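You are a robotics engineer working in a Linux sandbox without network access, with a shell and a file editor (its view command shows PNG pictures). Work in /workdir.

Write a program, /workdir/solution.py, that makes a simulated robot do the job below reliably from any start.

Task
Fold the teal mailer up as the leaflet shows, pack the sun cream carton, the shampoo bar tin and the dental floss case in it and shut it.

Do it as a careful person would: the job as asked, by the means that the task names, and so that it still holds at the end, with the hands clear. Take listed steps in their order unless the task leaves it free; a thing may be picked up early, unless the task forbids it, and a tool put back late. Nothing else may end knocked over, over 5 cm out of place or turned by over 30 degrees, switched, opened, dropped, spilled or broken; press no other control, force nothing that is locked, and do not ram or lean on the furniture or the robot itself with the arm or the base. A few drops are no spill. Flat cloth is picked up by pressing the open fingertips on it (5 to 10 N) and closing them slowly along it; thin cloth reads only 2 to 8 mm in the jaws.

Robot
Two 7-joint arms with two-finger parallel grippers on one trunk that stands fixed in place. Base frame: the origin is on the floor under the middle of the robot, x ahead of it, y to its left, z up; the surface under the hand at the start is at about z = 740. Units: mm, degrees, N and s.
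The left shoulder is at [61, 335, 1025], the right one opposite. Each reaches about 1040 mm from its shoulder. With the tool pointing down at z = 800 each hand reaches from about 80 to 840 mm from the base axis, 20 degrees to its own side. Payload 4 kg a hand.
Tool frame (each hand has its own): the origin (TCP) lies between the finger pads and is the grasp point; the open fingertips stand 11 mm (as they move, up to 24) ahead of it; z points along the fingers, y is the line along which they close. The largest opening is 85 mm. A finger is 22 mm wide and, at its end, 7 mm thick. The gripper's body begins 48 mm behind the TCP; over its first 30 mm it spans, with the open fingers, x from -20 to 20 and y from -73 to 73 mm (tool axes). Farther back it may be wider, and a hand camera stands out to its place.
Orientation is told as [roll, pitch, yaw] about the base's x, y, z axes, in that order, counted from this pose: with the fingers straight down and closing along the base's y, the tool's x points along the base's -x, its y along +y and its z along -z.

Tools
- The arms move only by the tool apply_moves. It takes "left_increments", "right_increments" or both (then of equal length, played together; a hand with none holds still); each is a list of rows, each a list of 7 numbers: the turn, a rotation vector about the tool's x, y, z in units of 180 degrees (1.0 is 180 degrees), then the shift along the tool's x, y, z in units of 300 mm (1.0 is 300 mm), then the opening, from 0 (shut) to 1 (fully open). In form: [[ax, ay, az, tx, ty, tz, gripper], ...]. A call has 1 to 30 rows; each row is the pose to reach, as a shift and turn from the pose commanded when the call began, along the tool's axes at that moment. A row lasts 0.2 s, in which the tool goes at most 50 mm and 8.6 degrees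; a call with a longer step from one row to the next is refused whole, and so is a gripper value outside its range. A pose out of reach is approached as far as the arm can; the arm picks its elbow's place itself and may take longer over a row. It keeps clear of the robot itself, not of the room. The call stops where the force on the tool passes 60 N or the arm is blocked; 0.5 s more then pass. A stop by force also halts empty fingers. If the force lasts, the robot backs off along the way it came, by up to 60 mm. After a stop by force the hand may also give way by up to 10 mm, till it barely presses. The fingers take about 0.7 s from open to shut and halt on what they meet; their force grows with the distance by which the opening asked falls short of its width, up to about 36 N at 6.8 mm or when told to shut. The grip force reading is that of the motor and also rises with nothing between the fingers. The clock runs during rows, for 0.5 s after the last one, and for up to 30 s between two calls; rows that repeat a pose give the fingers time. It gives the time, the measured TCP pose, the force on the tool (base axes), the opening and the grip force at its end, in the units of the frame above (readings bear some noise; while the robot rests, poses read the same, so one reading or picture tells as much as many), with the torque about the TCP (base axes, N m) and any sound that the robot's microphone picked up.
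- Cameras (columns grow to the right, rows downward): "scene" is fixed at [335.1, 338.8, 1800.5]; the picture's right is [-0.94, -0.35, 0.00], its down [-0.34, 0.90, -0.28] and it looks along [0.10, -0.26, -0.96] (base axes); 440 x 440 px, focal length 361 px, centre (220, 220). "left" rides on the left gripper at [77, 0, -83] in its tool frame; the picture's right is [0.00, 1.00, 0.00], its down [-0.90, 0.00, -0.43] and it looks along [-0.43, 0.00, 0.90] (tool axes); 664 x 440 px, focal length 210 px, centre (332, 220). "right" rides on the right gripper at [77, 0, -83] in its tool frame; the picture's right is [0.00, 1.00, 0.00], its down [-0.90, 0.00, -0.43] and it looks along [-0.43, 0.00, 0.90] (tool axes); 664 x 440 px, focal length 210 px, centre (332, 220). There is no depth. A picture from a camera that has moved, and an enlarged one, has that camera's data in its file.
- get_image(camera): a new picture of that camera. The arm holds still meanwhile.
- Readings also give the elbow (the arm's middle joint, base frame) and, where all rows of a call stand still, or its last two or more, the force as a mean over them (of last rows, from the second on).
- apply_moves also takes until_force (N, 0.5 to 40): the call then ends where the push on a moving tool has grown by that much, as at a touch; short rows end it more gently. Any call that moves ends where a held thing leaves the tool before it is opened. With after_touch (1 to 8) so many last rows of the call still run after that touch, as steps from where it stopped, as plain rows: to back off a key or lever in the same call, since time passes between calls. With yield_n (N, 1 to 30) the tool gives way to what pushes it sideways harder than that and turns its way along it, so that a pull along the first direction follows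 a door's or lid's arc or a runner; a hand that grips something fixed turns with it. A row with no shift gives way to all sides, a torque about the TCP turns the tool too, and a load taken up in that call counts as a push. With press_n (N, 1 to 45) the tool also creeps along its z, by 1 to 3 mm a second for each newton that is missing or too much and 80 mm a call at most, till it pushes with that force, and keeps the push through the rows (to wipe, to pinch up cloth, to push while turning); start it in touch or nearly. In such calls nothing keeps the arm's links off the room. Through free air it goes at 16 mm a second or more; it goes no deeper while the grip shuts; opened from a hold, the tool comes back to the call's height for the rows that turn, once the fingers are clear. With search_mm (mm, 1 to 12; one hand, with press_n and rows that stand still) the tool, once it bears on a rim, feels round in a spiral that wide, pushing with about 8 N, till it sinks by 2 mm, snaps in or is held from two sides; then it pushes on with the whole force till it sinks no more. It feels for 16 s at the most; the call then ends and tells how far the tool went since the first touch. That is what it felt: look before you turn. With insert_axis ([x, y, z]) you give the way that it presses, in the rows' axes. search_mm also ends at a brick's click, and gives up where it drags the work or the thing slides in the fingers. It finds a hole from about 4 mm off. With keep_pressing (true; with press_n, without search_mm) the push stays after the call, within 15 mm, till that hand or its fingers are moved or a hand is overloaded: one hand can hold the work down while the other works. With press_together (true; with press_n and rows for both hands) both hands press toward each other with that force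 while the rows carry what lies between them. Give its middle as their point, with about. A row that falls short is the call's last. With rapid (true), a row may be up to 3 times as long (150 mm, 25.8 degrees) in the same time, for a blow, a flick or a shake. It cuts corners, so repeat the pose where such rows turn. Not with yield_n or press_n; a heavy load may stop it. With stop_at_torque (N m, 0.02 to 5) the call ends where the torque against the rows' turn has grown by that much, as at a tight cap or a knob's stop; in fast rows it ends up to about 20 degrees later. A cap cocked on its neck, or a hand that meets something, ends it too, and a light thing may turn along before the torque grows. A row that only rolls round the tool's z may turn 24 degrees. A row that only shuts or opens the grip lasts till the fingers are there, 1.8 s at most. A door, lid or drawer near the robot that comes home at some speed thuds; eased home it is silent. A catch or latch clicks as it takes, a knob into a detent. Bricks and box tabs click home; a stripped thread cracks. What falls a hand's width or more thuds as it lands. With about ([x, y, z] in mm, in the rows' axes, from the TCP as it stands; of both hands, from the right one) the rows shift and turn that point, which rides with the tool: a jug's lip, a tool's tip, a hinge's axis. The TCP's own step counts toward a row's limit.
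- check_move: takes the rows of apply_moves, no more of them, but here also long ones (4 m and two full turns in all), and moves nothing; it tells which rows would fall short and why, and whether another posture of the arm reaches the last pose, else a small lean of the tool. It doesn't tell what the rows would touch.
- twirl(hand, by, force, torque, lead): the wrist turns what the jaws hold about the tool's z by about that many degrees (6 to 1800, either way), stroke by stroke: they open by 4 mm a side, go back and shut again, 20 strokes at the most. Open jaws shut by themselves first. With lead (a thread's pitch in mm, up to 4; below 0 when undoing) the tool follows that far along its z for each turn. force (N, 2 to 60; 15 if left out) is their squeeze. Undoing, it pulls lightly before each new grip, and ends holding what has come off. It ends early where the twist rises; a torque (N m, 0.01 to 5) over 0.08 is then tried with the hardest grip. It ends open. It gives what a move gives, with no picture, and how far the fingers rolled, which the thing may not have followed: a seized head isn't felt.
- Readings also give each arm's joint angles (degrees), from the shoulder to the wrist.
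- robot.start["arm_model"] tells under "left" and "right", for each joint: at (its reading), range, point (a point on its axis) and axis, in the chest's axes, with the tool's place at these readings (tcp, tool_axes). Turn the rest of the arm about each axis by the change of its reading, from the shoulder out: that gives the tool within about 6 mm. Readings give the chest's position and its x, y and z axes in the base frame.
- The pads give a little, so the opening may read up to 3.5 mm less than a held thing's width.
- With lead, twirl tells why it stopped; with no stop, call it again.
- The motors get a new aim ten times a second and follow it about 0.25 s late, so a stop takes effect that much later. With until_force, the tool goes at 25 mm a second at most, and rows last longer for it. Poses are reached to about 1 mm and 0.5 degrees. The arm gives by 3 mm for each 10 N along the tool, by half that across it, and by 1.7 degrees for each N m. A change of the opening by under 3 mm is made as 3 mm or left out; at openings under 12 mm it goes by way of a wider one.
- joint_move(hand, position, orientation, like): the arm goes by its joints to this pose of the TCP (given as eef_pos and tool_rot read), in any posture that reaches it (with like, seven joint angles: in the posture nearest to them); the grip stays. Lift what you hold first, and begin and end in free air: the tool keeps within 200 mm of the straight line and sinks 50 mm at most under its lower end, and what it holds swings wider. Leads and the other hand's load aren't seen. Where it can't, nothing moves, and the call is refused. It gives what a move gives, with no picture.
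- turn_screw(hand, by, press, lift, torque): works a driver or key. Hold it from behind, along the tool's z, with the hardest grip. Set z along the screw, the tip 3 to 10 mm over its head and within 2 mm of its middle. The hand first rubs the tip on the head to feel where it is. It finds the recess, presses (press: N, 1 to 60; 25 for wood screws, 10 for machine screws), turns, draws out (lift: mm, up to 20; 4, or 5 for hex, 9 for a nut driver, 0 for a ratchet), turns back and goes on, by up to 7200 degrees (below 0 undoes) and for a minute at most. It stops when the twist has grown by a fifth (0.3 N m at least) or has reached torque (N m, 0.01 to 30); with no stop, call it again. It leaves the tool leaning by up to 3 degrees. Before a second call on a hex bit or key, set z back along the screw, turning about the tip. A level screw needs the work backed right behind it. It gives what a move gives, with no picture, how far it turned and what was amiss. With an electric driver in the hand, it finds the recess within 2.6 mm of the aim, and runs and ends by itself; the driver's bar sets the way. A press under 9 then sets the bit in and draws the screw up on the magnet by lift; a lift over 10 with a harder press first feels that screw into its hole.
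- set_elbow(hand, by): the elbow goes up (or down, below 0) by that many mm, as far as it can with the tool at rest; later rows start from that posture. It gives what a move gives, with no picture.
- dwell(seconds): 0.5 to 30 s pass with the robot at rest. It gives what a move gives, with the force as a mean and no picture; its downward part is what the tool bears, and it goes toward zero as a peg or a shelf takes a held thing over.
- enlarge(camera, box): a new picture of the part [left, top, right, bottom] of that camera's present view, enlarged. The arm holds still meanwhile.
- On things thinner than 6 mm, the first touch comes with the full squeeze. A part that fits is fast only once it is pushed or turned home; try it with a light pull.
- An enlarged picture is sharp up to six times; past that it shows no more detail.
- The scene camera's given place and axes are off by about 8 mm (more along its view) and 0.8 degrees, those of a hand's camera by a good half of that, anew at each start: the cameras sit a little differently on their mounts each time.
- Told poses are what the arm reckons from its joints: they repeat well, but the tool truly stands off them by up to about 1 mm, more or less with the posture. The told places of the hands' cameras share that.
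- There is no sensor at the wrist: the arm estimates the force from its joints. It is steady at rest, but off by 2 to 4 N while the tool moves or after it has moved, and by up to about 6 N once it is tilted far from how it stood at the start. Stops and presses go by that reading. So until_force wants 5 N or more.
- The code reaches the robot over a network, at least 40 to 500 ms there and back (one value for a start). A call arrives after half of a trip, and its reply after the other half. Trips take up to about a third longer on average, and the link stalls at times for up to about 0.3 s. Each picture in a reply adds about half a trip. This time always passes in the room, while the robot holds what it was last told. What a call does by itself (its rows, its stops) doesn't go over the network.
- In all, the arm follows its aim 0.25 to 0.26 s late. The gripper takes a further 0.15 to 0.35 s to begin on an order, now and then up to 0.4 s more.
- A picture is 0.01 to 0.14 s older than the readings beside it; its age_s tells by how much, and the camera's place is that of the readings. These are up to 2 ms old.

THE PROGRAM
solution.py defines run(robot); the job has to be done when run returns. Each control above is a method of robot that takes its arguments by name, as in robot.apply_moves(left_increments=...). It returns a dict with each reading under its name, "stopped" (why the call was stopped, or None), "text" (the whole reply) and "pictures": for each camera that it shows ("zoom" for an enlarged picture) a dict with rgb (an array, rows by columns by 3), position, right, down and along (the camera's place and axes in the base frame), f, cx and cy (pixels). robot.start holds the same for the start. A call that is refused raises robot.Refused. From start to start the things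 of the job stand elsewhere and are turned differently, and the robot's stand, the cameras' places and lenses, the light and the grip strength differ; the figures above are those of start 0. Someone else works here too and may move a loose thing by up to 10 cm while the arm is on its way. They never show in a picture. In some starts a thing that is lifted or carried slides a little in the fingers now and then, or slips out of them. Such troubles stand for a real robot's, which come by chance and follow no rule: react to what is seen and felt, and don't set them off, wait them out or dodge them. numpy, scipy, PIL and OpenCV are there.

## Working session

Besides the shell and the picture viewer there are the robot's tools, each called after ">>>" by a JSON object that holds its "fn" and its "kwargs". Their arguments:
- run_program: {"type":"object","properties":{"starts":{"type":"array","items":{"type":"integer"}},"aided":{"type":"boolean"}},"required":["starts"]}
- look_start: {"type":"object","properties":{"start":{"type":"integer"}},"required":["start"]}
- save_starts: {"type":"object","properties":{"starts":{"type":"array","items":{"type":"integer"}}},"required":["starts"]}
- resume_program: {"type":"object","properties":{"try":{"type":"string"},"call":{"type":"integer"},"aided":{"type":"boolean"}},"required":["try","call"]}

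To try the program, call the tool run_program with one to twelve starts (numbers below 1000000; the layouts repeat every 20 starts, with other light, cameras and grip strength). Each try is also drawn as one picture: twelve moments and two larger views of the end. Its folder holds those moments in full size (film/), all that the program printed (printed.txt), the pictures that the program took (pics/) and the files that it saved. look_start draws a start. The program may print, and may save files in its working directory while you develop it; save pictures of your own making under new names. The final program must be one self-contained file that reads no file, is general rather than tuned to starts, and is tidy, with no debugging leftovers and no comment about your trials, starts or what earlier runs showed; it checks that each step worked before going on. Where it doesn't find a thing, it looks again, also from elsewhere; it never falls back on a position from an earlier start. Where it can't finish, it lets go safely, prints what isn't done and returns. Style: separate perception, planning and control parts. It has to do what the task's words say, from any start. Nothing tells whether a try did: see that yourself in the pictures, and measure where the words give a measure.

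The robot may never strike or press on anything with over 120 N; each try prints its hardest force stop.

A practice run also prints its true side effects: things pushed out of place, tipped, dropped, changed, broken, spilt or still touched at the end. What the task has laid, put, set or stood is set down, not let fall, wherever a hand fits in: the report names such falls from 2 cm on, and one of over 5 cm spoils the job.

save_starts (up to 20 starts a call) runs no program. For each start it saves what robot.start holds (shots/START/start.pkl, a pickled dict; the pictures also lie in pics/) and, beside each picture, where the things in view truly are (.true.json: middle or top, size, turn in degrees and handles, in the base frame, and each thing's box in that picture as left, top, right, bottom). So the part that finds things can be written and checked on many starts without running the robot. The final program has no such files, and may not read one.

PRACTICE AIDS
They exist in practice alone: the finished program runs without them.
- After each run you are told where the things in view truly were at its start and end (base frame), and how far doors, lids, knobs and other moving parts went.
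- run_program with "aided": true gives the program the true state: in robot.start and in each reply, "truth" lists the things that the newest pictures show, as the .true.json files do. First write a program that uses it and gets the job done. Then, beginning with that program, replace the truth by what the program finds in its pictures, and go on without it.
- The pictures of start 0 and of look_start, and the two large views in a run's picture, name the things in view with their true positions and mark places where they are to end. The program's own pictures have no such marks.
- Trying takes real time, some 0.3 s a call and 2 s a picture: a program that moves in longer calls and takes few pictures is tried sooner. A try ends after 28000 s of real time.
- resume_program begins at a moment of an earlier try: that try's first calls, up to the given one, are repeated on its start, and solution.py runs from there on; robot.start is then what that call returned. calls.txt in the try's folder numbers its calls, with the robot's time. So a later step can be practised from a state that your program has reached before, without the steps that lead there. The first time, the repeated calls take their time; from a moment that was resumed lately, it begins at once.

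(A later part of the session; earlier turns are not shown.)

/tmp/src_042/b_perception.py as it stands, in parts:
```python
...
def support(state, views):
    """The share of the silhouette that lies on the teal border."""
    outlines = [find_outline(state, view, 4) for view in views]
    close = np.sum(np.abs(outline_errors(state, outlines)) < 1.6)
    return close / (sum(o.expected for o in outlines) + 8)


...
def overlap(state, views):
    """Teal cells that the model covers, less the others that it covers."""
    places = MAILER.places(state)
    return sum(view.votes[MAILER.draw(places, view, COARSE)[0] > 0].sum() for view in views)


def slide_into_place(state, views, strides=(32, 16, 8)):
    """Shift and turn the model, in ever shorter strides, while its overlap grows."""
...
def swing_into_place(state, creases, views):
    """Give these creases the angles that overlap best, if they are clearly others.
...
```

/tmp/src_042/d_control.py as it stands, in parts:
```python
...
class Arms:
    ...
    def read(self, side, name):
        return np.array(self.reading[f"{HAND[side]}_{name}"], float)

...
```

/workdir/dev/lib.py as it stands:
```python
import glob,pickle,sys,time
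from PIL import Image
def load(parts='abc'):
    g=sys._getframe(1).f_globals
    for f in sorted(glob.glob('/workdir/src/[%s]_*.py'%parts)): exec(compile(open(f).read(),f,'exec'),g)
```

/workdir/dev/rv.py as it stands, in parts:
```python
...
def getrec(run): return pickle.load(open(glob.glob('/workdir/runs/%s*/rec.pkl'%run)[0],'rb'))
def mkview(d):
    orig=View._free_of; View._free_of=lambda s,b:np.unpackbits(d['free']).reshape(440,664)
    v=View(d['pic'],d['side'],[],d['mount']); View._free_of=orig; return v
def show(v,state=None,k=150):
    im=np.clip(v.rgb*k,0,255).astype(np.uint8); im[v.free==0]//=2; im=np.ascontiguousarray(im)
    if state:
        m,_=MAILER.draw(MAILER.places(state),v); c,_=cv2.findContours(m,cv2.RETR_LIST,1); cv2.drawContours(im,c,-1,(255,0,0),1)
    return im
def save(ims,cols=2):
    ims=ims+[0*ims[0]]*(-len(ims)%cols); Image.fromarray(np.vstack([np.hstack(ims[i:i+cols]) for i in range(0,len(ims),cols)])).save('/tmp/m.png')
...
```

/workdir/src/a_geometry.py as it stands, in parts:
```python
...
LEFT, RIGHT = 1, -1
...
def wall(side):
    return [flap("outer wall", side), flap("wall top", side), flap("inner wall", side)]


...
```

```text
truly, at the start (base frame, mm): teal mailer middle [422.0, 194.0, 741.0], turned -64.0 degrees; sun cream carton middle [321.0, -169.0, 756.0], turned -87.0 degrees; teal mailer inside top [426.0, 196.0, 743.0], turned -64.0 degrees; shampoo bar tin middle [401.0, -157.0, 755.0], turned -98.0 degrees; dental floss case middle [486.0, -177.0, 754.0], turned -84.0 degrees; teal mailer back wall middle [515.0, 240.0, 741.0], turned to -0.0 degrees (shut 90.0, open 0.0); teal mailer right back ear middle [573.0, 118.0, 741.0], turned to 0.0 degrees (shut 90.0, open 0.0); teal mailer lid middle [605.0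, 285.0, 741.0], turned to 0.0 degrees (shut 90.0, open 0.0); teal mailer right outer wall middle [487.0, 64.0, 741.0], turned to 0.0 degrees (shut 90.0, open 0.0); teal mailer right lid wing middle [661.0, 174.0, 741.0], turned to 0.0 degrees (shut 90.0, open 0.0); teal mailer left back ear middle [453.0, 360.0, 741.0], turned to 0.0 degrees (shut 90.0, open 0.0); teal mailer right wall top middle [504.0, 29.0, 741.0], turned to 0.0 degrees (shut 90.0, open 0.0); teal mailer front wall middle [330.0, 148.0, 741.0], turned to 0.0 degrees (shut 90.0, open 0.0); teal mailer left outer wall middle [358.0, 324.0, 741.0], turned to 0.0 degrees (shut 90.0, open 0.0); teal mailer left lid wing middle [550.0, 397.0, 741.0], turned to 0.0 degrees (shut 90.0, open 0.0); teal mailer right front ear middle [391.0, 28.0, 741.0], turned to -0.0 degrees (shut 90.0, open 0.0)
truly, at the end (base frame, mm): toiletry board middle [406.0, -169.0, 745.0], turned -90.0 degrees; teal mailer back wall middle [451.0, 204.0, 778.0], turned to 91.0 degrees (shut 90.0, open 0.0); teal mailer front wall middle [448.0, 71.0, 778.0], turned to 89.3 degrees (shut 90.0, open 0.0); teal mailer tuck flap middle [448.0, 74.0, 777.0], turned to 88.7 degrees (shut 90.0, open 0.0); teal mailer lid middle [450.0, 139.0, 812.0], turned to 91.0 degrees (shut 90.0, open 0.0); teal mailer left wall top middle [345.0, 141.0, 814.0], turned to 91.7 degrees (shut 90.0, open 0.0); teal mailer right wall top middle [555.0, 136.0, 815.0], turned to 86.6 degrees (shut 90.0, open 0.0); teal mailer left lid wing middle [352.0, 141.0, 785.0], turned to 89.2 degrees (shut 90.0, open 0.0); teal mailer left inner wall middle [348.0, 141.0, 778.0], turned to 87.8 degrees (shut 90.0, open 0.0); teal mailer right inner wall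 middle [551.0, 136.0, 779.0], turned to 92.8 degrees (shut 90.0, open 0.0); teal mailer left outer wall middle [341.0, 141.0, 778.0], turned to 89.6 degrees (shut 90.0, open 0.0); teal mailer right outer wall middle [558.0, 136.0, 778.0], turned to 89.6 degrees (shut 90.0, open 0.0)
truly, parts that move: teal mailer back wall turns from 90 (shut) to 0 (open) degrees: -0 at the start, -0 to 140.1 on the way, 91 at the end; teal mailer right back ear turns from 90 (shut) to 0 (open) degrees: 0 at the start, -0.7 to 159 on the way, 89.6 at the end; teal mailer lid turns from 90 (shut) to 0 (open) degrees: 0 at the start, -43 to 91 on the way, 91 at the end; teal mailer right outer wall turns from 90 (shut) to 0 (open) degrees: 0 at the start, -1.3 to 90.3 on the way, 89.6 at the end; teal mailer right lid wing turns from 90 (shut) to 0 (open) degrees: 0 at the start, 0 to 164.8 on the way, 89.2 at the end; teal mailer left back ear turns from 90 (shut) to 0 (open) degrees: 0 at the start, -8.5 to 160.3 on the way, 89.6 at the end; teal mailer right wall top turns from 90 (shut) to 0 (open) degrees: 0 at the start, 0 to 98.2 on the way, 86.6 at the end; teal mailer front wall turns from 90 (shut) to 0 (open) degrees: 0 at the start, 0 to 141.4 on the way, 89.3 at the end
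The mailer is folded, packed and shut.

start 34: the program ran to its end; ended at 584 s after 347 calls; force stops 0; side effects: none; picture: runs/047_start34/film.png
truly, at the start (base frame, mm): teal mailer middle [403.0, 198.0, 741.0], turned -63.0 degrees; sun cream carton middle [389.0, -203.0, 756.0], turned -76.0 degrees; teal mailer inside top [407.0, 200.0, 743.0], turned -63.0 degrees; shampoo bar tin middle [465.0, -176.0, 755.0], turned -87.0 degrees; dental floss case middle [552.0, -179.0, 754.0], turned -73.0 degrees; toiletry board middle [472.0, -186.0, 745.0], turned -79.0 degrees; teal mailer right inner wall middle [505.0, -1.0, 741.0], turned to 0.0 degrees (shut 90.0, open 0.0); teal mailer right wall top middle [487.0, 34.0, 741.0], turned to 0.0 degrees (shut 90.0, open 0.0); teal mailer right outer wall middle [469.0, 69.0, 741.0], turned to 0.0 degrees (shut 90.0, open 0.0); teal mailer back wall middle [495.0, 245.0, 741.0], turned to -0.0 degrees (shut 90.0, open 0.0); teal mailer front wall middle [312.0, 151.0, 741.0], turned to 0.0 degrees (shut 90.0, open 0.0); teal mailer right front ear middle [374.0, 32.0, 741.0], turned to -0.0 degrees (shut 90.0, open 0.0); teal mailer right back ear middle [555.0, 124.0, 741.0], turned to 0.0 degrees (shut 90.0, open 0.0); teal mailer left outer wall middle [337.0, 327.0, 741.0], turned to 0.0 degrees (shut 90.0, open 0.0); teal mailer lid middle [585.0, 291.0, 741.0], turned to 0.0 degrees (shut 90.0, open 0.0); teal mailer left back ear middle [432.0, 365.0, 741.0], turned to 0.0 degrees (shut 90.0, open 0.0)
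truly, at the end (base frame, mm): toiletry board middle [472.0, -186.0, 745.0], turned -79.0 degrees; teal mailer front wall middle [447.0, 67.0, 778.0], turned to 89.3 degrees (shut 90.0, open 0.0); teal mailer back wall middle [449.0, 200.0, 778.0], turned to 91.0 degrees (shut 90.0, open 0.0); teal mailer lid middle [448.0, 134.0, 812.0], turned to 91.0 degrees (shut 90.0, open 0.0); teal mailer right wall top middle [553.0, 133.0, 814.0], turned to 91.7 degrees (shut 90.0, open 0.0); teal mailer left wall top middle [343.0, 135.0, 815.0], turned to 88.7 degrees (shut 90.0, open 0.0); teal mailer left lid wing middle [351.0, 136.0, 785.0], turned to 89.2 degrees (shut 90.0, open 0.0); teal mailer right inner wall middle [549.0, 133.0, 778.0], turned to 87.8 degrees (shut 90.0, open 0.0); teal mailer left inner wall middle [347.0, 135.0, 779.0], turned to 90.7 degrees (shut 90.0, open 0.0); teal mailer right outer wall middle [557.0, 132.0, 778.0], turned to 89.6 degrees (shut 90.0, open 0.0); teal mailer left outer wall middle [340.0, 135.0, 778.0], turned to 89.6 degrees (shut 90.0, open 0.0)
truly, parts that move: teal mailer right inner wall turns from 90 (shut) to 0 (open) degrees: 0 at the start, 0 to 108.3 on the way, 87.8 at the end; teal mailer right wall top turns from 90 (shut) to 0 (open) degrees: 0 at the start, -0.1 to 98.2 on the way, 91.7 at the end; teal mailer right outer wall turns from 90 (shut) to 0 (open) degrees: 0 at the start, -0.8 to 90.3 on the way, 89.6 at the end; teal mailer back wall turns from 90 (shut) to 0 (open) degrees: -0 at the start, -0 to 138.7 on the way, 91 at the end; teal mailer front wall turns from 90 (shut) to 0 (open) degrees: 0 at the start, 0 to 139.4 on the way, 89.3 at the end; teal mailer right front ear turns from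 90 (shut) to 0 (open) degrees: -0 at the start, -8.8 to 159.5 on the way, 89.6 at the end; teal mailer right back ear turns from 90 (shut) to 0 (open) degrees: 0 at the start, -0.7 to 159.4 on the way, 89.6 at the end; teal mailer left outer wall turns from 90 (shut) to 0 (open) degrees: 0 at the start, -0.1 to 90.3 on the way, 89.6 at the end
Could not pack the shampoo bar tin: stopped in row 8 (right hand): the held thing left the tool; the commanded pose is now the measured one
Could not pack the dental floss case: the fingers missed it
Could not pack the sun cream carton: stopped in row 10 (right hand): the held thing left the tool; the commanded pose is now the measured one
The mailer is folded, packed and shut.

start 35: the program ran to its end; ended at 539 s after 285 calls; force stops 0; side effects: none; picture: runs/047_start35/film.png
truly, at the start (base frame, mm): teal mailer middle [387.0, 108.0, 741.0], turned -98.0 degrees; sun cream carton middle [500.0, -258.0, 756.0], turned -104.0 degrees; teal mailer inside top [391.0, 107.0, 743.0], turned -98.0 degrees; shampoo bar tin middle [580.0, -269.0, 755.0], turned -115.0 degrees; dental floss case middle [656.0, -313.0, 754.0], turned -101.0 degrees; toiletry board middle [582.0, -282.0, 745.0], turned -107.0 degrees; teal mailer back wall middle [489.0, 93.0, 741.0], turned to -0.0 degrees (shut 90.0, open 0.0); teal mailer left back ear middle [508.0, 227.0, 741.0], turned to 0.0 degrees (shut 90.0, open 0.0); teal mailer left outer wall middle [408.0, 251.0, 741.0], turned to 0.0 degrees (shut 90.0, open 0.0); teal mailer lid middle [589.0, 78.0, 741.0], turned to -0.0 degrees (shut 90.0, open 0.0); teal mailer front wall middle [286.0, 123.0, 741.0], turned to 0.0 degrees (shut 90.0, open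 0.0); teal mailer right inner wall middle [354.0, -114.0, 741.0], turned to 0.0 degrees (shut 90.0, open 0.0); teal mailer right back ear middle [468.0, -40.0, 741.0], turned to 0.0 degrees (shut 90.0, open 0.0); teal mailer left wall top middle [414.0, 291.0, 741.0], turned to 0.0 degrees (shut 90.0, open 0.0); teal mailer right outer wall middle [366.0, -35.0, 741.0], turned to 0.0 degrees (shut 90.0, open 0.0); teal mailer left lid wing middle [608.0, 201.0, 741.0], turned to 0.0 degrees (shut 90.0, open 0.0)
truly, at the end (base frame, mm): teal mailer middle [449.0, 141.0, 741.0], turned 0.0 degrees; teal mailer back wall middle [450.0, 207.0, 778.0], turned to 91.0 degrees (shut 90.0, open 0.0); teal mailer front wall middle [449.0, 74.0, 778.0], turned to 89.3 degrees (shut 90.0, open 0.0); teal mailer tuck flap middle [449.0, 77.0, 777.0], turned to 88.6 degrees (shut 90.0, open 0.0); teal mailer lid middle [449.0, 141.0, 812.0], turned to 91.0 degrees (shut 90.0, open 0.0); teal mailer left wall top middle [344.0, 142.0, 815.0], turned to 88.7 degrees (shut 90.0, open 0.0); teal mailer right wall top middle [554.0, 140.0, 815.0], turned to 88.2 degrees (shut 90.0, open 0.0); toiletry board middle [582.0, -282.0, 745.0], turned -107.0 degrees; teal mailer left lid wing middle [353.0, 142.0, 785.0], turned to 92.2 degrees (shut 90.0, open 0.0); teal mailer left inner wall middle [348.0, 141.0, 779.0], turned to 90.7 degrees (shut 90.0, open 0.0); teal mailer right inner wall middle [551.0, 140.0, 779.0], turned to 91.2 degrees (shut 90.0, open 0.0); teal mailer left outer wall middle [341.0, 142.0, 778.0], turned to 89.6 degrees (shut 90.0, open 0.0); teal mailer right outer wall middle [558.0, 140.0, 778.0], turned to 89.6 degrees (shut 90.0, open 0.0)
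truly, parts that move: teal mailer back wall turns from 90 (shut) to 0 (open) degrees: -0 at the start, -0 to 139.5 on the way, 91 at the end; teal mailer left back ear turns from 90 (shut) to 0 (open) degrees: 0 at the start, -7.2 to 159.8 on the way, 89.6 at the end; teal mailer left outer wall turns from 90 (shut) to 0 (open) degrees: 0 at the start, -0.1 to 90.3 on the way, 89.6 at the end; teal mailer lid turns from 90 (shut) to 0 (open) degrees: -0 at the start, -42.5 to 91 on the way, 91 at the end; teal mailer front wall turns from 90 (shut) to 0 (open) degrees: 0 at the start, 0 to 141.5 on the way, 89.3 at the end; teal mailer right inner wall turns from 90 (shut) to 0 (open) degrees: 0 at the start, 0 to 109.2 on the way, 91.2 at the end; teal mailer right back ear turns from 90 (shut) to 0 (open) degrees: 0 at the start, -0.7 to 158.8 on the way, 89.6 at the end; teal mailer left wall top turns from 90 (shut) to 0 (open) degrees: 0 at the start, 0 to 99.1 on the way, 88.7 at the end
The mailer is folded, packed and shut.

start 36: the program ran to its end; ended at 570 s after 304 calls; force stops 0; side effects: none; picture: runs/047_start36/film.png
truly, at the start (base frame, mm): teal mailer middle [391.0, 260.0, 741.0], turned -99.0 degrees; sun cream carton middle [581.0, -227.0, 756.0], turned 2.0 degrees; teal mailer inside top [395.0, 259.0, 743.0], turned -99.0 degrees; shampoo bar tin middle [570.0, -147.0, 755.0], turned -9.0 degrees; dental floss case middle [592.0, -62.0, 754.0], turned 5.0 degrees; toiletry board middle [582.0, -142.0, 745.0], turned -1.0 degrees; teal mailer back wall middle [493.0, 243.0, 741.0], turned to -0.0 degrees (shut 90.0, open 0.0); teal mailer lid middle [593.0, 227.0, 741.0], turned to -0.0 degrees (shut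 90.0, open 0.0); teal mailer right back ear middle [469.0, 110.0, 741.0], turned to 0.0 degrees (shut 90.0, open 0.0); teal mailer left back ear middle [513.0, 377.0, 741.0], turned to 0.0 degrees (shut 90.0, open 0.0); teal mailer right lid wing middle [573.0, 104.0, 741.0], turned to 0.0 degrees (shut 90.0, open 0.0); teal mailer right outer wall middle [367.0, 117.0, 741.0], turned to 0.0 degrees (shut 90.0, open 0.0); teal mailer left lid wing middle [613.0, 350.0, 741.0], turned to 0.0 degrees (shut 90.0, open 0.0); teal mailer left outer wall middle [414.0, 403.0, 741.0], turned to 0.0 degrees (shut 90.0, open 0.0); teal mailer tuck flap middle [689.0, 211.0, 741.0], turned to -0.0 degrees (shut 90.0, open 0.0); teal mailer right wall top middle [361.0, 78.0, 741.0], turned to 0.0 degrees (shut 90.0, open 0.0)
truly, at the end (base frame, mm): teal mailer front wall middle [447.0, 71.0, 778.0], turned to 89.3 degrees (shut 90.0, open 0.0); teal mailer back wall middle [447.0, 203.0, 778.0], turned to 91.0 degrees (shut 90.0, open 0.0); toiletry board middle [582.0, -142.0, 745.0], turned -1.0 degrees; teal mailer lid middle [447.0, 138.0, 812.0], turned to 91.0 degrees (shut 90.0, open 0.0); teal mailer left wall top middle [342.0, 138.0, 815.0], turned to 86.3 degrees (shut 90.0, open 0.0); teal mailer right wall top middle [552.0, 138.0, 814.0], turned to 90.6 degrees (shut 90.0, open 0.0); teal mailer left lid wing middle [350.0, 138.0, 785.0], turned to 89.8 degrees (shut 90.0, open 0.0); teal mailer left inner wall middle [346.0, 138.0, 779.0], turned to 93.1 degrees (shut 90.0, open 0.0); teal mailer right inner wall middle [548.0, 138.0, 778.0], turned to 88.8 degrees (shut 90.0, open 0.0); teal mailer left outer wall middle [339.0, 138.0, 778.0], turned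 to 89.6 degrees (shut 90.0, open 0.0); teal mailer right outer wall middle [556.0, 138.0, 778.0], turned to 89.6 degrees (shut 90.0, open 0.0)
truly, parts that move: teal mailer back wall turns from 90 (shut) to 0 (open) degrees: -0 at the start, -0 to 140.4 on the way, 91 at the end; teal mailer lid turns from 90 (shut) to 0 (open) degrees: -0 at the start, -44 to 91 on the way, 91 at the end; teal mailer right back ear turns from 90 (shut) to 0 (open) degrees: 0 at the start, -0.7 to 159 on the way, 89.6 at the end; teal mailer left back ear turns from 90 (shut) to 0 (open) degrees: 0 at the start, -9.2 to 163.2 on the way, 89.6 at the end; teal mailer right lid wing turns from 90 (shut) to 0 (open) degrees: 0 at the start, 0 to 164.3 on the way, 89.2 at the end; teal mailer right outer wall turns from 90 (shut) to 0 (open) degrees: 0 at the start, -0.7 to 90.3 on the way, 89.6 at the end; teal mailer left lid wing turns from 90 (shut) to 0 (open) degrees: 0 at the start, -1.3 to 168.2 on the way, 89.8 at the end; teal mailer left outer wall turns from 90 (shut) to 0 (open) degrees: 0 at the start, -0.1 to 90.3 on the way, 89.6 at the end
Could not pack the dental floss case: stopped in row 3 (right hand): the held thing left the tool; the commanded pose is now the measured one
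The mailer is folded, packed and shut.

start 37: the program ran to its end; ended at 513 s after 285 calls; force stops 0; side effects: none; picture: runs/047_start37/film.png
truly, at the start (base frame, mm): teal mailer middle [421.0, 118.0, 741.0], turned -103.0 degrees; sun cream carton middle [472.0, -238.0, 756.0], turned -85.0 degrees; teal mailer inside top [425.0, 117.0, 743.0], turned -103.0 degrees; shampoo bar tin middle [552.0, -223.0, 755.0], turned -96.0 degrees; dental floss case middle [637.0, -239.0, 754.0], turned -82.0 degrees; teal mailer left back ear middle [551.0, 226.0, 741.0], turned to 0.0 degrees (shut 90.0, open 0.0); teal mailer back wall middle [521.0, 94.0, 741.0], turned to -0.0 degrees (shut 90.0, open 0.0); teal mailer left outer wall middle [454.0, 259.0, 741.0], turned to 0.0 degrees (shut 90.0, open 0.0); teal mailer left lid wing middle [649.0, 192.0, 741.0], turned to 0.0 degrees (shut 90.0, open 0.0); teal mailer left wall top middle [464.0, 298.0, 741.0], turned to 0.0 degrees (shut 90.0, open 0.0); teal mailer lid middle [620.0, 71.0, 741.0], turned to -0.0 degrees (shut 90.0, open 0.0); teal mailer left inner wall middle [473.0, 336.0, 741.0], turned to 0.0 degrees (shut 90.0, open 0.0); teal mailer left front ear middle [353.0, 273.0, 741.0], turned to -0.0 degrees (shut 90.0, open 0.0); teal mailer front wall middle [321.0, 142.0, 741.0], turned to 0.0 degrees (shut 90.0, open 0.0); teal mailer right back ear middle [489.0, -37.0, 741.0], turned to 0.0 degrees (shut 90.0, open 0.0); toiletry board middle [557.0, -235.0, 745.0], turned -88.0 degrees
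truly, at the end (base frame, mm): teal mailer front wall middle [447.0, 69.0, 778.0], turned to 89.3 degrees (shut 90.0, open 0.0); teal mailer back wall middle [448.0, 202.0, 778.0], turned to 91.0 degrees (shut 90.0, open 0.0); teal mailer tuck flap middle [447.0, 72.0, 777.0], turned to 88.7 degrees (shut 90.0, open 0.0); toiletry board middle [557.0, -235.0, 745.0], turned -88.0 degrees; teal mailer lid middle [448.0, 136.0, 812.0], turned to 91.0 degrees (shut 90.0, open 0.0); teal mailer right wall top middle [553.0, 135.0, 815.0], turned to 89.4 degrees (shut 90.0, open 0.0); teal mailer left wall top middle [342.0, 137.0, 814.0], turned to 91.8 degrees (shut 90.0, open 0.0); teal mailer left lid wing middle [350.0, 138.0, 785.0], turned to 89.2 degrees (shut 90.0, open 0.0); teal mailer right inner wall middle [549.0, 135.0, 779.0], turned to 90.0 degrees (shut 90.0, open 0.0); teal mailer left inner wall middle [346.0, 137.0, 778.0], turned to 87.6 degrees (shut 90.0, open 0.0); teal mailer right outer wall middle [556.0, 135.0, 778.0], turned to 89.6 degrees (shut 90.0, open 0.0); teal mailer left outer wall middle [339.0, 137.0, 778.0], turned to 89.6 degrees (shut 90.0, open 0.0)
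truly, parts that move: teal mailer left back ear turns from 90 (shut) to 0 (open) degrees: 0 at the start, -8.3 to 161.6 on the way, 89.6 at the end; teal mailer back wall turns from 90 (shut) to 0 (open) degrees: -0 at the start, -0 to 140 on the way, 91 at the end; teal mailer left outer wall turns from 90 (shut) to 0 (open) degrees: 0 at the start, -0.1 to 90.3 on the way, 89.6 at the end; teal mailer left lid wing turns from 90 (shut) to 0 (open) degrees: 0 at the start, -1.3 to 165.3 on the way, 89.2 at the end; teal mailer left wall top turns from 90 (shut) to 0 (open) degrees: 0 at the start, 0 to 99.5 on the way, 91.8 at the end; teal mailer lid turns from 90 (shut) to 0 (open) degrees: -0 at the start, -43.4 to 91 on the way, 91 at the end; teal mailer left inner wall turns from 90 (shut) to 0 (open) degrees: 0 at the start, 0 to 108.6 on the way, 87.6 at the end; teal mailer left front ear turns from 90 (shut) to 0 (open) degrees: -0 at the start, -11.5 to 160.3 on the way, 89.6 at the end
The mailer is folded, packed and shut.

start 38: the program ran to its end; ended at 562 s after 290 calls; force stops 6, the hardest at 70 N; side effects: none; picture: runs/047_start38/film.png
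truly, at the start (base frame, mm): teal mailer middle [443.0, 238.0, 741.0], turned -85.0 degrees; sun cream carton middle [475.0, -141.0, 756.0], turned -86.0 degrees; teal mailer inside top [447.0, 238.0, 743.0], turned -85.0 degrees; shampoo bar tin middle [555.0, -128.0, 755.0], turned -97.0 degrees; dental floss case middle [640.0, -147.0, 754.0], turned -83.0 degrees; teal mailer back wall middle [546.0, 248.0, 741.0], turned to -0.0 degrees (shut 90.0, open 0.0); toiletry board middle [560.0, -140.0, 745.0], turned -89.0 degrees; teal mailer right back ear middle [557.0, 113.0, 741.0], turned to 0.0 degrees (shut 90.0, open 0.0); teal mailer right outer wall middle [457.0, 93.0, 741.0], turned to 0.0 degrees (shut 90.0, open 0.0); teal mailer front wall middle [341.0, 228.0, 741.0], turned to 0.0 degrees (shut 90.0, open 0.0); teal mailer lid middle [646.0, 257.0, 741.0], turned to 0.0 degrees (shut 90.0, open 0.0); teal mailer left back ear middle [531.0, 382.0, 741.0], turned to 0.0 degrees (shut 90.0, open 0.0); teal mailer left outer wall middle [429.0, 382.0, 741.0], turned to 0.0 degrees (shut 90.0, open 0.0); teal mailer right wall top middle [461.0, 54.0, 741.0], turned to 0.0 degrees (shut 90.0, open 0.0); teal mailer right lid wing middle [659.0, 133.0, 741.0], turned to 0.0 degrees (shut 90.0, open 0.0); teal mailer right front ear middle [355.0, 94.0, 741.0], turned to -0.0 degrees (shut 90.0, open 0.0)
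truly, at the end (base frame, mm): teal mailer middle [443.0, 236.0, 741.0], turned -88.0 degrees; sun cream carton middle [475.0, -141.0, 756.0], turned -86.0 degrees; teal mailer inside top [447.0, 236.0, 743.0], turned -88.0 degrees; shampoo bar tin middle [555.0, -128.0, 755.0], turned -97.0 degrees; dental floss case middle [640.0, -147.0, 754.0], turned -83.0 degrees; teal mailer left inner wall middle [438.0, 375.0, 836.0], turned to 53.0 degrees (shut 90.0, open 0.0); teal mailer right inner wall middle [447.0, 113.0, 819.0], turned to 64.2 degrees (shut 90.0, open 0.0); teal mailer left wall top middle [438.0, 391.0, 801.0], turned to 15.4 degrees (shut 90.0, open 0.0); teal mailer left lid wing middle [582.0, 365.0, 854.0], turned to 0.8 degrees (shut 90.0, open 0.0); teal mailer left front ear middle [399.0, 341.0, 780.0], turned to 87.4 degrees (shut 90.0, open 0.0); teal mailer left back ear middle [493.0, 345.0, 786.0], turned to 85.1 degrees (shut 90.0, open 0.0); teal mailer right front ear middle [406.0, 128.0, 780.0], turned to 86.9 degrees (shut 90.0, open 0.0); teal mailer left outer wall middle [439.0, 367.0, 770.0], turned to 50.9 degrees (shut 90.0, open 0.0); teal mailer front wall middle [372.0, 233.0, 778.0], turned to 83.2 degrees (shut 90.0, open 0.0); teal mailer lid middle [586.0, 240.0, 854.0], turned to -21.1 degrees (shut 90.0, open 0.0); teal mailer right outer wall middle [447.0, 104.0, 769.0], turned to 49.5 degrees (shut 90.0, open 0.0)
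truly, parts that move: teal mailer back wall turns from 90 (shut) to 0 (open) degrees: -0 at the start, -0.1 to 139.4 on the way, 65.7 at the end; teal mailer right back ear turns from 90 (shut) to 0 (open) degrees: 0 at the start, -0.8 to 162.8 on the way, 85.3 at the end; teal mailer right outer wall turns from 90 (shut) to 0 (open) degrees: 0 at the start, -0.1 to 90.3 on the way, 49.5 at the end; teal mailer front wall turns from 90 (shut) to 0 (open) degrees: 0 at the start, 0 to 141.7 on the way, 83.2 at the end; teal mailer lid turns from 90 (shut) to 0 (open) degrees: 0 at the start, -42.5 to 25.5 on the way, -21.1 at the end; teal mailer left back ear turns from 90 (shut) to 0 (open) degrees: 0 at the start, -7.1 to 162.6 on the way, 85.1 at the end; teal mailer left outer wall turns from 90 (shut) to 0 (open) degrees: 0 at the start, 0 to 90.9 on the way, 50.9 at the end; teal mailer right wall top turns from 90 (shut) to 0 (open) degrees: 0 at the start, 0 to 76.3 on the way, 41.7 at the end
Could not lock the right wall: it does not look right
Could not lock the left wall: stopped in row 4 (left hand): the force on the tool passed its limit at 66 N (the readings are from after the stop); the commanded pose is now the measured one
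Could not lock the left wall: stopped in row 4 (left hand): the force on the tool passed its limit at 69 N (the readings are from after the stop); the commanded pose is now the measured one
Could not lock the left wall: stopped in row 4 (left hand): the force on the tool passed its limit at 66 N (the readings are from after the stop); the commanded pose is now the measured one
Could not lock the left wall: stopped in row 4 (left hand): the force on the tool passed its limit at 67 N (the readings are from after the stop); the commanded pose is now the measured one
Could not lock the left wall: stopped in row 4 (left hand): the force on the tool passed its limit at 66 N (the readings are from after the stop); the commanded pose is now the measured one
Could not lock the left wall: stopped in row 4 (left hand): the force on the tool passed its limit at 70 N (the readings are from after the stop); the commanded pose is now the measured one
Not done: lock the left wall, slide the mailer over for packing, pack the shampoo bar tin, pack the dental floss case, pack the sun cream carton, fold the tuck flap, fold in the right wing, fold in the left wing, shut the lid

start 39: the program ran to its end; ended at 522 s after 285 calls; force stops 0; side effects: none; picture: runs/047_start39/film.png
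truly, at the start (base frame, mm): teal mailer middle [391.0, 73.0, 741.0], turned -109.0 degrees; sun cream carton middle [428.0, -271.0, 756.0], turned -96.0 degrees; teal mailer inside top [395.0, 71.0, 743.0], turned -109.0 degrees; shampoo bar tin middle [508.0, -272.0, 755.0], turned -107.0 degrees; dental floss case middle [589.0, -305.0, 754.0], turned -93.0 degrees; teal mailer back wall middle [489.0, 40.0, 741.0], turned to -0.0 degrees (shut 90.0, open 0.0); teal mailer left back ear middle [531.0, 168.0, 741.0], turned to 0.0 degrees (shut 90.0, open 0.0); teal mailer left outer wall middle [438.0, 210.0, 741.0], turned to 0.0 degrees (shut 90.0, open 0.0); teal mailer lid middle [585.0, 8.0, 741.0], turned to 0.0 degrees (shut 90.0, open 0.0); teal mailer front wall middle [294.0, 106.0, 741.0], turned to 0.0 degrees (shut 90.0, open 0.0); teal mailer left wall top middle [450.0, 248.0, 741.0], turned to 0.0 degrees (shut 90.0, open 0.0); teal mailer right back ear middle [445.0, -88.0, 741.0], turned to 0.0 degrees (shut 90.0, open 0.0); toiletry board middle [511.0, -284.0, 745.0], turned -99.0 degrees; teal mailer left lid wing middle [626.0, 125.0, 741.0], turned to 0.0 degrees (shut 90.0, open 0.0); teal mailer right outer wall middle [345.0, -65.0, 741.0], turned to 0.0 degrees (shut 90.0, open 0.0); teal mailer left front ear middle [338.0, 233.0, 741.0], turned to -0.0 degrees (shut 90.0, open 0.0)
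truly, at the end (base frame, mm): teal mailer back wall middle [447.0, 207.0, 778.0], turned to 91.0 degrees (shut 90.0, open 0.0); teal mailer front wall middle [447.0, 75.0, 778.0], turned to 89.3 degrees (shut 90.0, open 0.0); teal mailer tuck flap middle [447.0, 78.0, 777.0], turned to 88.9 degrees (shut 90.0, open 0.0); teal mailer lid middle [447.0, 142.0, 812.0], turned to 90.8 degrees (shut 90.0, open 0.0); toiletry board middle [512.0, -284.0, 745.0], turned -99.0 degrees; teal mailer left wall top middle [342.0, 141.0, 815.0], turned to 89.0 degrees (shut 90.0, open 0.0); teal mailer right wall top middle [552.0, 141.0, 815.0], turned to 88.0 degrees (shut 90.0, open 0.0); teal mailer left lid wing middle [350.0, 142.0, 785.0], turned to 89.4 degrees (shut 90.0, open 0.0); teal mailer left inner wall middle [346.0, 141.0, 779.0], turned to 90.4 degrees (shut 90.0, open 0.0); teal mailer right inner wall middle [549.0, 141.0, 779.0], turned to 91.4 degrees (shut 90.0, open 0.0); teal mailer left outer wall middle [339.0, 141.0, 778.0], turned to 89.6 degrees (shut 90.0, open 0.0); teal mailer right outer wall middle [556.0, 141.0, 778.0], turned to 89.6 degrees (shut 90.0, open 0.0)
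truly, parts that move: teal mailer back wall turns from 90 (shut) to 0 (open) degrees: -0 at the start, -0 to 139.5 on the way, 91 at the end; teal mailer left back ear turns from 90 (shut) to 0 (open) degrees: 0 at the start, -7.2 to 159.7 on the way, 89.6 at the end; teal mailer left outer wall turns from 90 (shut) to 0 (open) degrees: 0 at the start, -0.1 to 90.3 on the way, 89.6 at the end; teal mailer lid turns from 90 (shut) to 0 (open) degrees: 0 at the start, -43 to 90.8 on the way, 90.8 at the end; teal mailer front wall turns from 90 (shut) to 0 (open) degrees: 0 at the start, 0 to 142.2 on the way, 89.3 at the end; teal mailer left wall top turns from 90 (shut) to 0 (open) degrees: 0 at the start, 0 to 98.6 on the way, 89 at the end; teal mailer right back ear turns from 90 (shut) to 0 (open) degrees: 0 at the start, -0.6 to 159.6 on the way, 89.6 at the end; teal mailer left lid wing turns from 90 (shut) to 0 (open) degrees: 0 at the start, -0.5 to 167.1 on the way, 89.4 at the end
The mailer is folded, packed and shut.
```

```bash
cd /workdir/dev; sed -n '/== crease the right/,/Could not lock the left/p' ../runs/047_start38/log.txt | cut -c1-165
```

```text
== crease the right wall call 91 t=187 edge 312
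92 crease_wall R[-9 -295 75] F[3 1 2] w0 [0 0 0 0]  
93 crease_wall L[-66 56 89] F[-1 3 0] w3 F=76 lO=8 lI=2 lW=3 [-1 5 0 19]  
94 crease_wall R[-8 -214 58] F[2 0 2] w0  
95 crease_wall L[-66 40 36] F[1 2 2] w3 B=66 rO=28 F=90 lO=1 rW=6 lW=1 rI=5 [0 0 0 0]  
96 crease_wall R[-9 -114 124] F[1 -1 2] w0 rO=86 rFE=89 [1 0 0 0]  
97 crease_wall R[-8 -290 170] F[1 0 1] w0 rW=1 rFE=87 rI=1 [0 1 0 0]  
98 park R[-1 -242 234] F[2 -1 0] w85 rO=41 [0 0 0 0]  
99 LOOK fit_ 1: s0.95 err[0.8 -0.8 0.1] rO=40/41 rW=3/1 rI=1/1 0.1s
   EARS rBE=88/86 rFE=88/87
== lock the right wall call 99 t=209 edge 312
100 release L[-67 41 37] F[0 1 0] w42 F=83 [-1 0 0 0]  
101 release L[-67 74 121] F[1 1 0] w42  
102 park L[0 242 234] F[0 2 -1] w85  
104 LOOK fit_ 2: s0.94 err[0.2 0.2 0.2] 0.1s
   EARS lBE=86/85 lFE=88/87 rBE=86/86 rFE=88/87
105 hold R[-68 -41 37] F[1 0 0] w51 [0 0 0 0]  
106 hold R[-67 -39 34] F[0 0 1] w3 F=90  
107 roll_wall L[26 107 84] F[-1 1 1] w77  
108 roll_wall L[-1 108 70] F[-3 1 5] w76 B=89 [-1 0 0 0]  
109 release R[-68 -39 36] F[0 0 0] w42  
110 release R[-67 -74 120] F[2 0 1] w42  
111 roll_wall R[-9 -218 57] F[2 1 1] w0  
112 roll_wall R[-9 -115 123] F[1 -1 0] w0 rBE=89 rO=86 rW=4 rFE=90 rI=4 [0 0 0 0]  
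113 roll_wall R[-9 -99 96] F[1 -3 2] w55 rO=90 lBE=88 rW=34 lFE=91 rI=13 [-1 1 0 1]  
114 roll_wall R[-8 -87 69] F[1 -2 4] w62 rW=67 rI=21 [-1 1 0 0]  
115 roll_wall R[-9 -87 48] F[-1 0 3] w49 rW=70 rI=53  
116 roll_wall R[-9 -94 7] F[0 1 3] w38 rW=76 rI=84  
117 roll_wall R[-9 -99 7] F[-1 2 0] w26 rI=92  
118 roll_wall R[-9 -106 8] F[0 -1 3] w9 lBE=82 rW=70 lFE=85 rI=111 [-1 -1 0 0]  
119 roll_wall R[-9 -105 9] F[0 0 1] w42 rI=97  
120 roll_wall R[-8 -105 100] F[0 -1 1] w42 rBE=86 rO=50 lBE=79 rW=42 lFE=83 rI=59 [0 -4 0 0]  
121 roll_wall L[0 105 70] F[-1 3 7] w76 lBE=82 lFE=87 [0 -5 0 0]  
122 roll_wall L[0 104 160] F[0 1 1] w75 B=73 F=83 rFE=87  
123 roll_wall L[1 242 232] F[0 3 -1] w83  
124 lock_wall R[-8 -104 99] F[-1 -1 -1] w0  
125 lock_wall R[-9 -103 84] F[0 -1 7] w0 e4 rBE=88 rW=45 rI=66  
126 lock_wall R[-9 -95 83] F[0 -1 4] w0 e26 rBE=100 rO=56  stopped in row 21 (right hand): the force on the tool changed by as much as
127 lock_wall R[-7 -104 120] F[0 0 0] w0 rBE=86 rO=51 rW=42 rI=59  
128 lock_wall R[-38 -104 99] F[1 0 0] w0  
129 lock_wall R[-38 -102 84] F[-1 0 8] w0 e5 rBE=90 rW=45 rI=66  
130 lock_wall R[-38 -95 82] F[1 -2 3] w0 e26 rBE=102 rO=58 rW=43 rI=69  stopped in row 20 (right hand): the force on the tool changed by as much as
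131 lock_wall R[-38 -104 120] F[0 -1 -1] w0 rBE=86 rO=51 rI=59  
132 lock_wall R[30 -104 99] F[0 0 1] w0  
133 lock_wall R[31 -102 84] F[0 1 8] w0 e4 rBE=89 rW=45 rI=66  
134 lock_wall R[31 -95 82] F[1 -1 2] w0 e26 rBE=102 rO=57 rI=68  stopped in row 22 (right hand): the force on the tool changed by as much as
135 lock_wall R[30 -104 120] F[0 1 0] w0 rBE=86 rO=51 rW=42 rI=59  
136 park R[0 -242 234] F[1 1 0] w85  
138 LOOK fit_ 2: s0.90 err[-0.0 -0.2 0.5] B=73/73 rO=53/51 rW=64/42 rI=73/59 0.2s
   EARS lBE=84/83 lFE=88/87
!! Could not lock the right wall: it does not look right
140 LOOK fit_ 2: s0.87 err[0.2 -0.2 0.5] rO=53/51 rW=55/42 rI=71/59 0.2s
   EARS lBE=84/83 lFE=88/87
141 hold R[-68 -40 38] F[1 0 1] w51 [0 0 -1 0]  
142 hold R[-68 -39 35] F[1 -1 0] w3 F=90 [-1 0 -1 0]  
143 roll_wall L[26 106 84] F[-1 1 2] w76  
144 roll_wall L[1 107 71] F[-1 1 4] w76  
145 release R[-68 -40 37] F[1 -1 0] w42  
146 release R[-68 -73 121] F[0 1 -1] w42 B=88  
147 roll_wall R[-9 -149 52] F[2 -1 2] w60  
148 roll_wall R[-9 -92 78] F[1 -2 1] w60 q[5 70 -71 95 -106 -30 84] rBE=89 rO=82 rFE=89  
149 roll_wall R[-10 -86 68] F[1 -3 2] w62 q[19 69 -70 77 -117 -56 92] [-2 1 -1 0]  
150 roll_wall R[-9 -87 47] F[0 -2 1] w50 q[27 70 -66 66 -120 -68 95] rO=85 rW=52 rI=74  
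151 roll_wall R[-10 -93 9] F[0 3 4] w38 q[31 73 -64 62 -119 -71 95] rO=89 rW=64 rI=94  
152 roll_wall R[-10 -98 7] F[-1 2 0] w26 q[32 73 -63 61 -119 -73 96] lBE=80 rI=103 [-2 -1 -1 0]  
153 roll_wall R[-9 -104 6] F[0 2 1] w9 q[34 74 -62 58 -120 -77 97] rW=70 rI=110 [-2 1 -1 0]  
154 roll_wall R[-10 -105 9] F[0 0 1] w42 q[34 74 -62 58 -120 -77 97] [-2 0 -1 0]  
155 roll_wall R[-10 -105 100] F[0 -1 0] w42 q[34 68 -65 53 -123 -85 100]  
156 roll_wall L[0 105 71] F[-1 2 6] w76 lBE=85 lFE=91  
157 roll_wall L[0 103 162] F[-2 0 0] w76 lFE=88  
158 roll_wall L[2 241 233] F[1 3 0] w83 B=83  
159 lock_wall R[-9 -104 100] F[0 -1 0] w0 q[34 67 -65 52 -124 -86 100]  
160 lock_wall R[-9 -104 80] F[-1 -2 1] w0 q[34 69 -64 54 -123 -84 99]  
161 lock_wall R[-9 -104 79] F[-1 -2 4] w0 e21 q[34 69 -64 54 -123 -84 99] F=84 rW=54 rI=65 [-2 1 -1 0]  stopped in row 15 (right hand): the force on the tool changed
162 lock_wall R[-9 -104 119] F[1 -1 0] w0 q[35 66 -65 51 -124 -88 101] B=73 rBE=85 rO=51 rW=42 rFE=87 [-2 2 -1 0]  
163 lock_wall R[-38 -105 99] F[0 1 1] w0 q[34 66 -65 58 -124 -84 95]  
164 lock_wall R[-39 -103 82] F[-1 -2 8] w0 q[34 67 -65 60 -123 -82 94] rI=68  
165 lock_wall R[-39 -98 82] F[0 -2 4] w0 e24 q[34 67 -65 60 -122 -80 94] rBE=95 rO=54  stopped in row 18 (right hand): the force on the tool changed by as much as
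166 lock_wall R[-37 -104 120] F[0 -1 -1] w0 q[35 65 -66 56 -124 -86 96] rBE=86 rO=51 rI=65  
167 lock_wall R[30 -105 99] F[-1 0 1] w0 q[35 70 -64 44 -122 -89 107]  
168 lock_wall R[30 -103 82] F[-1 -1 6] w0 q[35 71 -64 45 -122 -87 106] rI=68  
169 lock_wall R[30 -99 82] F[-1 -1 3] w0 e24 q[35 71 -64 46 -122 -85 105] rBE=95 rO=54 [-1 2 -1 0]  stopped in row 19 (right hand): the force on the tool changed by 
170 lock_wall R[30 -103 120] F[0 -1 0] w0 q[36 68 -65 42 -123 -91 108] rBE=86 rO=51 rI=65  
171 park R[-2 -242 233] F[1 -1 2] w85 q[-14 94 -124 108 -94 -73 176]  
174 LOOK fit_ 2: s0.84 err[-0.5 -0.6 0.5] B=73/73 rO=95/51 rW=91/42 rI=90/65 0.2s
   EARS lBE=86/85 lFE=88/87
== crease the left wall call 174 t=358 edge 312
175 hold R[-66 -40 40] F[1 0 1] w51 [0 1 -1 0]  
176 hold R[-66 -39 36] F[1 -1 0] w3 F=90  
177 park L[4 184 233] F[1 4 0] w83  
178 carry R[-64 -97 36] F[0 -1 0] w3 B=69 [3 -57 -1 0]  
179 LOOK fit_ 1: s0.91 err[1.2 -0.6 0.5] rO=93/51 rW=91/42 rI=90/65 0.1s
   EARS lBE=88/85 lFE=90/87
180 crease_wall L[-8 294 74] F[0 4 -1] w0 [-1 1 0 0]  
181 crease_wall R[-68 -46 47] F[1 0 0] w3 [-1 -1 0 10]  
182 crease_wall L[-7 217 46] F[1 9 0] w0 lO=3 [-1 -5 0 9]  
183 crease_wall R[-69 -38 36] F[0 -2 2] w3 lO=24 lI=5 lW=6 [-1 1 0 0]  
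184 crease_wall L[-8 115 124] F[0 3 0] w0 lBE=88 lO=85 [-1 0 0 0]  
185 crease_wall L[-7 290 170] F[0 4 0] w0 B=67 lBE=85 lI=1 lW=1 [-1 1 0 0]  
186 park L[2 242 233] F[1 4 0] w85 lO=38  
187 LOOK fit_ 1: s0.92 err[0.8 -0.6 0.4] lO=38/38 lW=2/1 lI=1/1 rO=92/50 rW=91/42 rI=90/65 0.2s
   EARS lBE=88/85 lFE=90/88
== lock the left wall call 187 t=383 edge 312
188 roll_wall L[-8 218 57] F[1 4 -2] w0  
189 roll_wall L[-8 115 124] F[1 4 1] w0 lBE=88 lO=86 lI=4 lW=4  
190 roll_wall L[-8 98 99] F[0 3 3] w55 lBE=95 lO=90 lI=14 lW=32 lFE=90 [0 0 0 0]  
191 roll_wall L[-7 86 70] F[0 3 4] w61 lI=64 lW=27  
192 roll_wall L[-7 84 65] F[-8 0 42] w53 e16 lBE=90 lI=97 lW=6 [0 0 -1 0]  
193 roll_wall L[-6 85 69] F[-1 4 11] w48 e59 lI=92 lW=9 lFE=94 [1 -1 -1 0]  stopped in row 4 (left hand): the force on the tool passed its limit at 66 
!! Could not lock the left wall: stopped in row 4 (left hand): the force on the tool passed its limit at 66 N (the readings are from after the stop); the commanded p
```

```bash
cd /workdir/dev; cat > rs.py <<'EOF'
import sys,glob,re
# roll statistics: per stroke (outer, top, inner) angles and hand v relative to the true box
for pat in sys.argv[1:]:
  for d in sorted(glob.glob('/workdir/runs/%s*'%pat)):
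    L=open(d+'/log.txt').read().split('\n'); st={}; pos=[0,0]; err=[0,0]; out={}; cur=None; clicks={}
    for l in L:
        if l.startswith('== lock the'): cur=l.split()[3][0]; out[cur]=[]; clicks[cur]=0; continue
        if l.startswith('==') or l.startswith('!!'): cur=None
        if ' LOOK ' in l or 'EARS' in l: continue
        for k,v in re.findall(r'\b([lr][OWI])=(-?\d+)',l): st[k]=int(v)
        m=re.search(r' \[(-?\d+) (-?\d+) (-?\d+) (\d+)\]',l)
        if m: pos=[int(m.group(1)),int(m.group(2))]
        if cur: clicks[cur]+=l.count('click')
        m=re.match(r'\d+ roll_wall ([LR])\[(-?\d+) (-?\d+) (-?\d+)\]',l)
        if cur and m and m.group(1).lower()==cur: out[cur].append((abs(int(m.group(3))-pos[1]),int(m.group(4)),st.get(cur+'O',0),st.get(cur+'W',0),st.get(cur+'I',0)))
    print(d.split('/')[-1][:3]+d.split('start')[1].rjust(3),*[s+' '+' '.join('%d:%d/%d'%(o[0],o[3],o[4]) for o in out[s][2:5])+' >%d/%d/%d c%d |'%(*out[s][9][2:],clicks[s]) if len(out[s])>9 else s+' '+' '.join('%d:%d/%d'%(o[0],o[3],o[4]) for o in out[s][2:5])+' --' for s in out])
EOF
python3 rs.py 042 043 047; cat rv.py
```

```text
042 11 r 103:30/13 91:75/13 92:98/24 >90/78/102 c2 | l 100:32/13 86:74/13 86:100/18 >90/78/101 c2 |
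042 12 r 99:32/14 88:75/12 89:98/22 >90/78/101 c2 | l 99:32/13 86:74/13 87:99/19 >90/78/101 c2 |
042 13 r 100:32/13 88:76/13 88:98/21 >90/78/101 c2 | l 98:31/14 85:72/14 86:99/16 >90/79/100 c2 |
042 14 r 99:32/13 87:75/13 87:98/21 >90/78/101 c2 | l 100:32/14 89:74/12 88:98/21 >90/78/101 c2 |
042 15 r 99:33/13 87:76/13 88:98/22 >90/77/102 c2 | l 98:32/13 84:75/13 85:100/18 >90/78/101 c2 |
042 16 r 102:30/13 90:74/13 90:98/23 >90/78/101 c2 | l 98:33/13 85:75/13 87:98/21 >90/78/101 c2 |
042 17 r 99:32/14 85:75/14 87:98/19 >90/79/100 c2 | l 100:32/13 88:75/13 89:98/21 >90/78/101 c2 |
042 18 r 102:30/13 90:75/13 90:98/22 >90/79/101 c2 | l 98:33/13 84:74/13 86:100/18 >90/79/100 c2 |
042  9 r 100:32/14 88:74/12 89:98/20 >90/78/102 c2 | l 97:32/13 84:72/13 85:100/13 >90/79/101 c2 |
043 16 r 101:32/13 90:68/20 90:78/46 >90/76/104 c2 | l 98:32/14 84:74/14 85:100/17 >90/79/101 c2 |
043 20 r 97:33/13 85:76/13 86:98/19 >90/79/101 c2 | l 98:32/13 86:74/13 86:98/19 >90/78/101 c2 |
043 21 r 99:32/14 88:74/14 89:99/19 >90/78/102 c2 | l 98:33/13 85:74/13 87:99/20 >90/79/100 c2 |
043 22 r 100:32/13 87:76/13 88:98/21 >90/78/102 c2 | l 98:32/13 85:73/13 85:99/17 >90/78/101 c2 |
043 23 r 100:30/12 88:74/12 90:98/21 >90/78/102 c2 | l 97:33/13 84:73/13 86:100/17 >90/79/100 c2 |
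043 24 r 103:30/13 91:76/13 92:98/23 >90/79/101 c2 | l 97:32/13 84:74/13 85:98/20 >90/78/101 c2 |
043 25 r 98:35/12 84:76/12 86:99/19 -- l 99:31/13 85:76/10 87:98/21 >90/78/101 c2 |
043 27 r 99:31/13 87:74/11 88:99/19 >90/78/101 c2 | l 98:33/13 87:75/13 86:98/21 >90/79/101 c2 |
043 28 r 100:32/13 87:75/11 88:99/20 >90/79/100 c2 | l 99:32/13 86:74/13 87:99/19 >90/78/101 c2 |
043 29 r 98:33/13 87:75/13 88:99/21 >90/78/101 c2 | l 97:34/13 85:75/13 87:99/20 >90/79/101 c2 |
047 30 r 98:33/13 86:76/11 88:98/22 >90/78/101 c2 | l 98:32/14 84:74/14 85:100/16 >90/79/101 c2 |
047 31 r 101:31/13 90:75/13 90:98/22 >90/78/101 c2 | l 98:32/13 85:74/13 86:99/19 >90/78/101 c2 |
047 32 r 99:32/13 88:76/13 88:99/21 >90/79/100 c2 | l 97:32/13 84:74/13 87:99/18 >90/79/101 c2 |
047 33 r 98:33/13 86:76/11 87:98/21 >90/78/101 c2 | l 97:32/14 85:73/14 86:100/16 >90/78/101 c2 |
047 34 r 99:31/14 90:73/14 89:98/21 >90/79/101 c2 | l 98:33/13 85:74/13 86:100/18 >90/78/101 c2 |
047 35 r 99:33/12 86:75/12 87:98/21 >90/78/101 c2 | l 98:33/13 85:75/13 87:99/19 >90/78/101 c2 |
047 36 r 102:30/13 90:76/13 91:98/23 >90/78/101 c2 | l 97:34/13 85:76/13 87:99/20 >90/78/101 c2 |
047 37 r 97:35/13 86:77/11 87:98/22 >90/78/101 c2 | l 98:34/13 84:75/13 85:100/18 >90/79/100 c2 |
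047 38 r 100:34/13 88:67/21 88:70/53 >50/42/59 c0 | l 98:32/14 86:27/64 84:6/97 --
047 39 r 99:31/14 87:75/14 87:98/18 >90/78/102 c2 | l 97:33/13 85:76/10 86:99/20 >90/78/101 c2 |
from lib import *; load()
def getrec(run): return pickle.load(open(glob.glob('/workdir/runs/%s*/rec.pkl'%run)[0],'rb'))
def mkview(d):
    orig=View._free_of; View._free_of=lambda s,b:np.unpackbits(d['free']).reshape(440,664)
    v=View(d['pic'],d['side'],[],d['mount']); View._free_of=orig; return v
def show(v,state=None,k=150):
    im=np.clip(v.rgb*k,0,255).astype(np.uint8); im[v.free==0]//=2; im=np.ascontiguousarray(im)
    if state:
        m,_=MAILER.draw(MAILER.places(state),v); c,_=cv2.findContours(m,cv2.RETR_LIST,1); cv2.drawContours(im,c,-1,(255,0,0),1)
    return im
def save(ims,cols=2):
    ims=ims+[0*ims[0]]*(-len(ims)%cols); Image.fromarray(np.vstack([np.hstack(ims[i:i+cols]) for i in range(0,len(ims),cols)])).save('/tmp/m.png')
if __name__=='__main__':
    ims=[]
    for r in getrec(sys.argv[1]):
        for d in r['views']:
            if str(d['n']) in sys.argv[2:]: ims.append(show(mkview(d),r.get('fit')))
    save(ims)
```

```bash
cd /workdir/dev; cat > t2.py <<'EOF'
from rv import *
r=[r for r in getrec('047_start38') if r['tag']!='items' and r['views'][-1]['n']==174][0]
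V=[mkview(d) for d in r['views']]; g=r['guess']; D=r['doubtful']; t={**r['fit'],**{k:r['truth'][k] for k in wall(RIGHT)}}
print(D,[round(g[k]) for k in D])
for nm,s in(('fit',r['fit']),('true',t)): print(nm,round(overlap(s,V),1),[round(overlap(s,[v]),1) for v in V],round(support(s,V),3))
rough=g
for _ in range(2):
    rough=slide_into_place(rough,V); print('slide',[round(rough[k]) for k in ['x','y','yaw']+D],overlap(rough,V))
    rough=swing_into_place(rough,D,V); print('swing',[round(rough[k]) for k in ['x','y','yaw']+D],overlap(rough,V))
save([show(V[1],r['fit']),show(V[1],t)])
EOF
python3 t2.py
```

```text
['right outer wall', 'right wall top', 'right inner wall', 'back'] [90, 90, 90, 88]
fit 4207.4 [np.float64(2264.1), np.float64(1943.2)] 0.838
true 4247.6 [np.float64(2283.0), np.float64(1964.6)] 0.929
slide [454, 288, 3, 90, 90, 90, 88] 3320.25
swing [454, 288, 3, 75, 120, 75, 80] 3755.25
slide [446, 296, 1, 75, 120, 75, 80] 3868.25
swing [446, 296, 1, 60, 75, 120, 75] 3992.625
```

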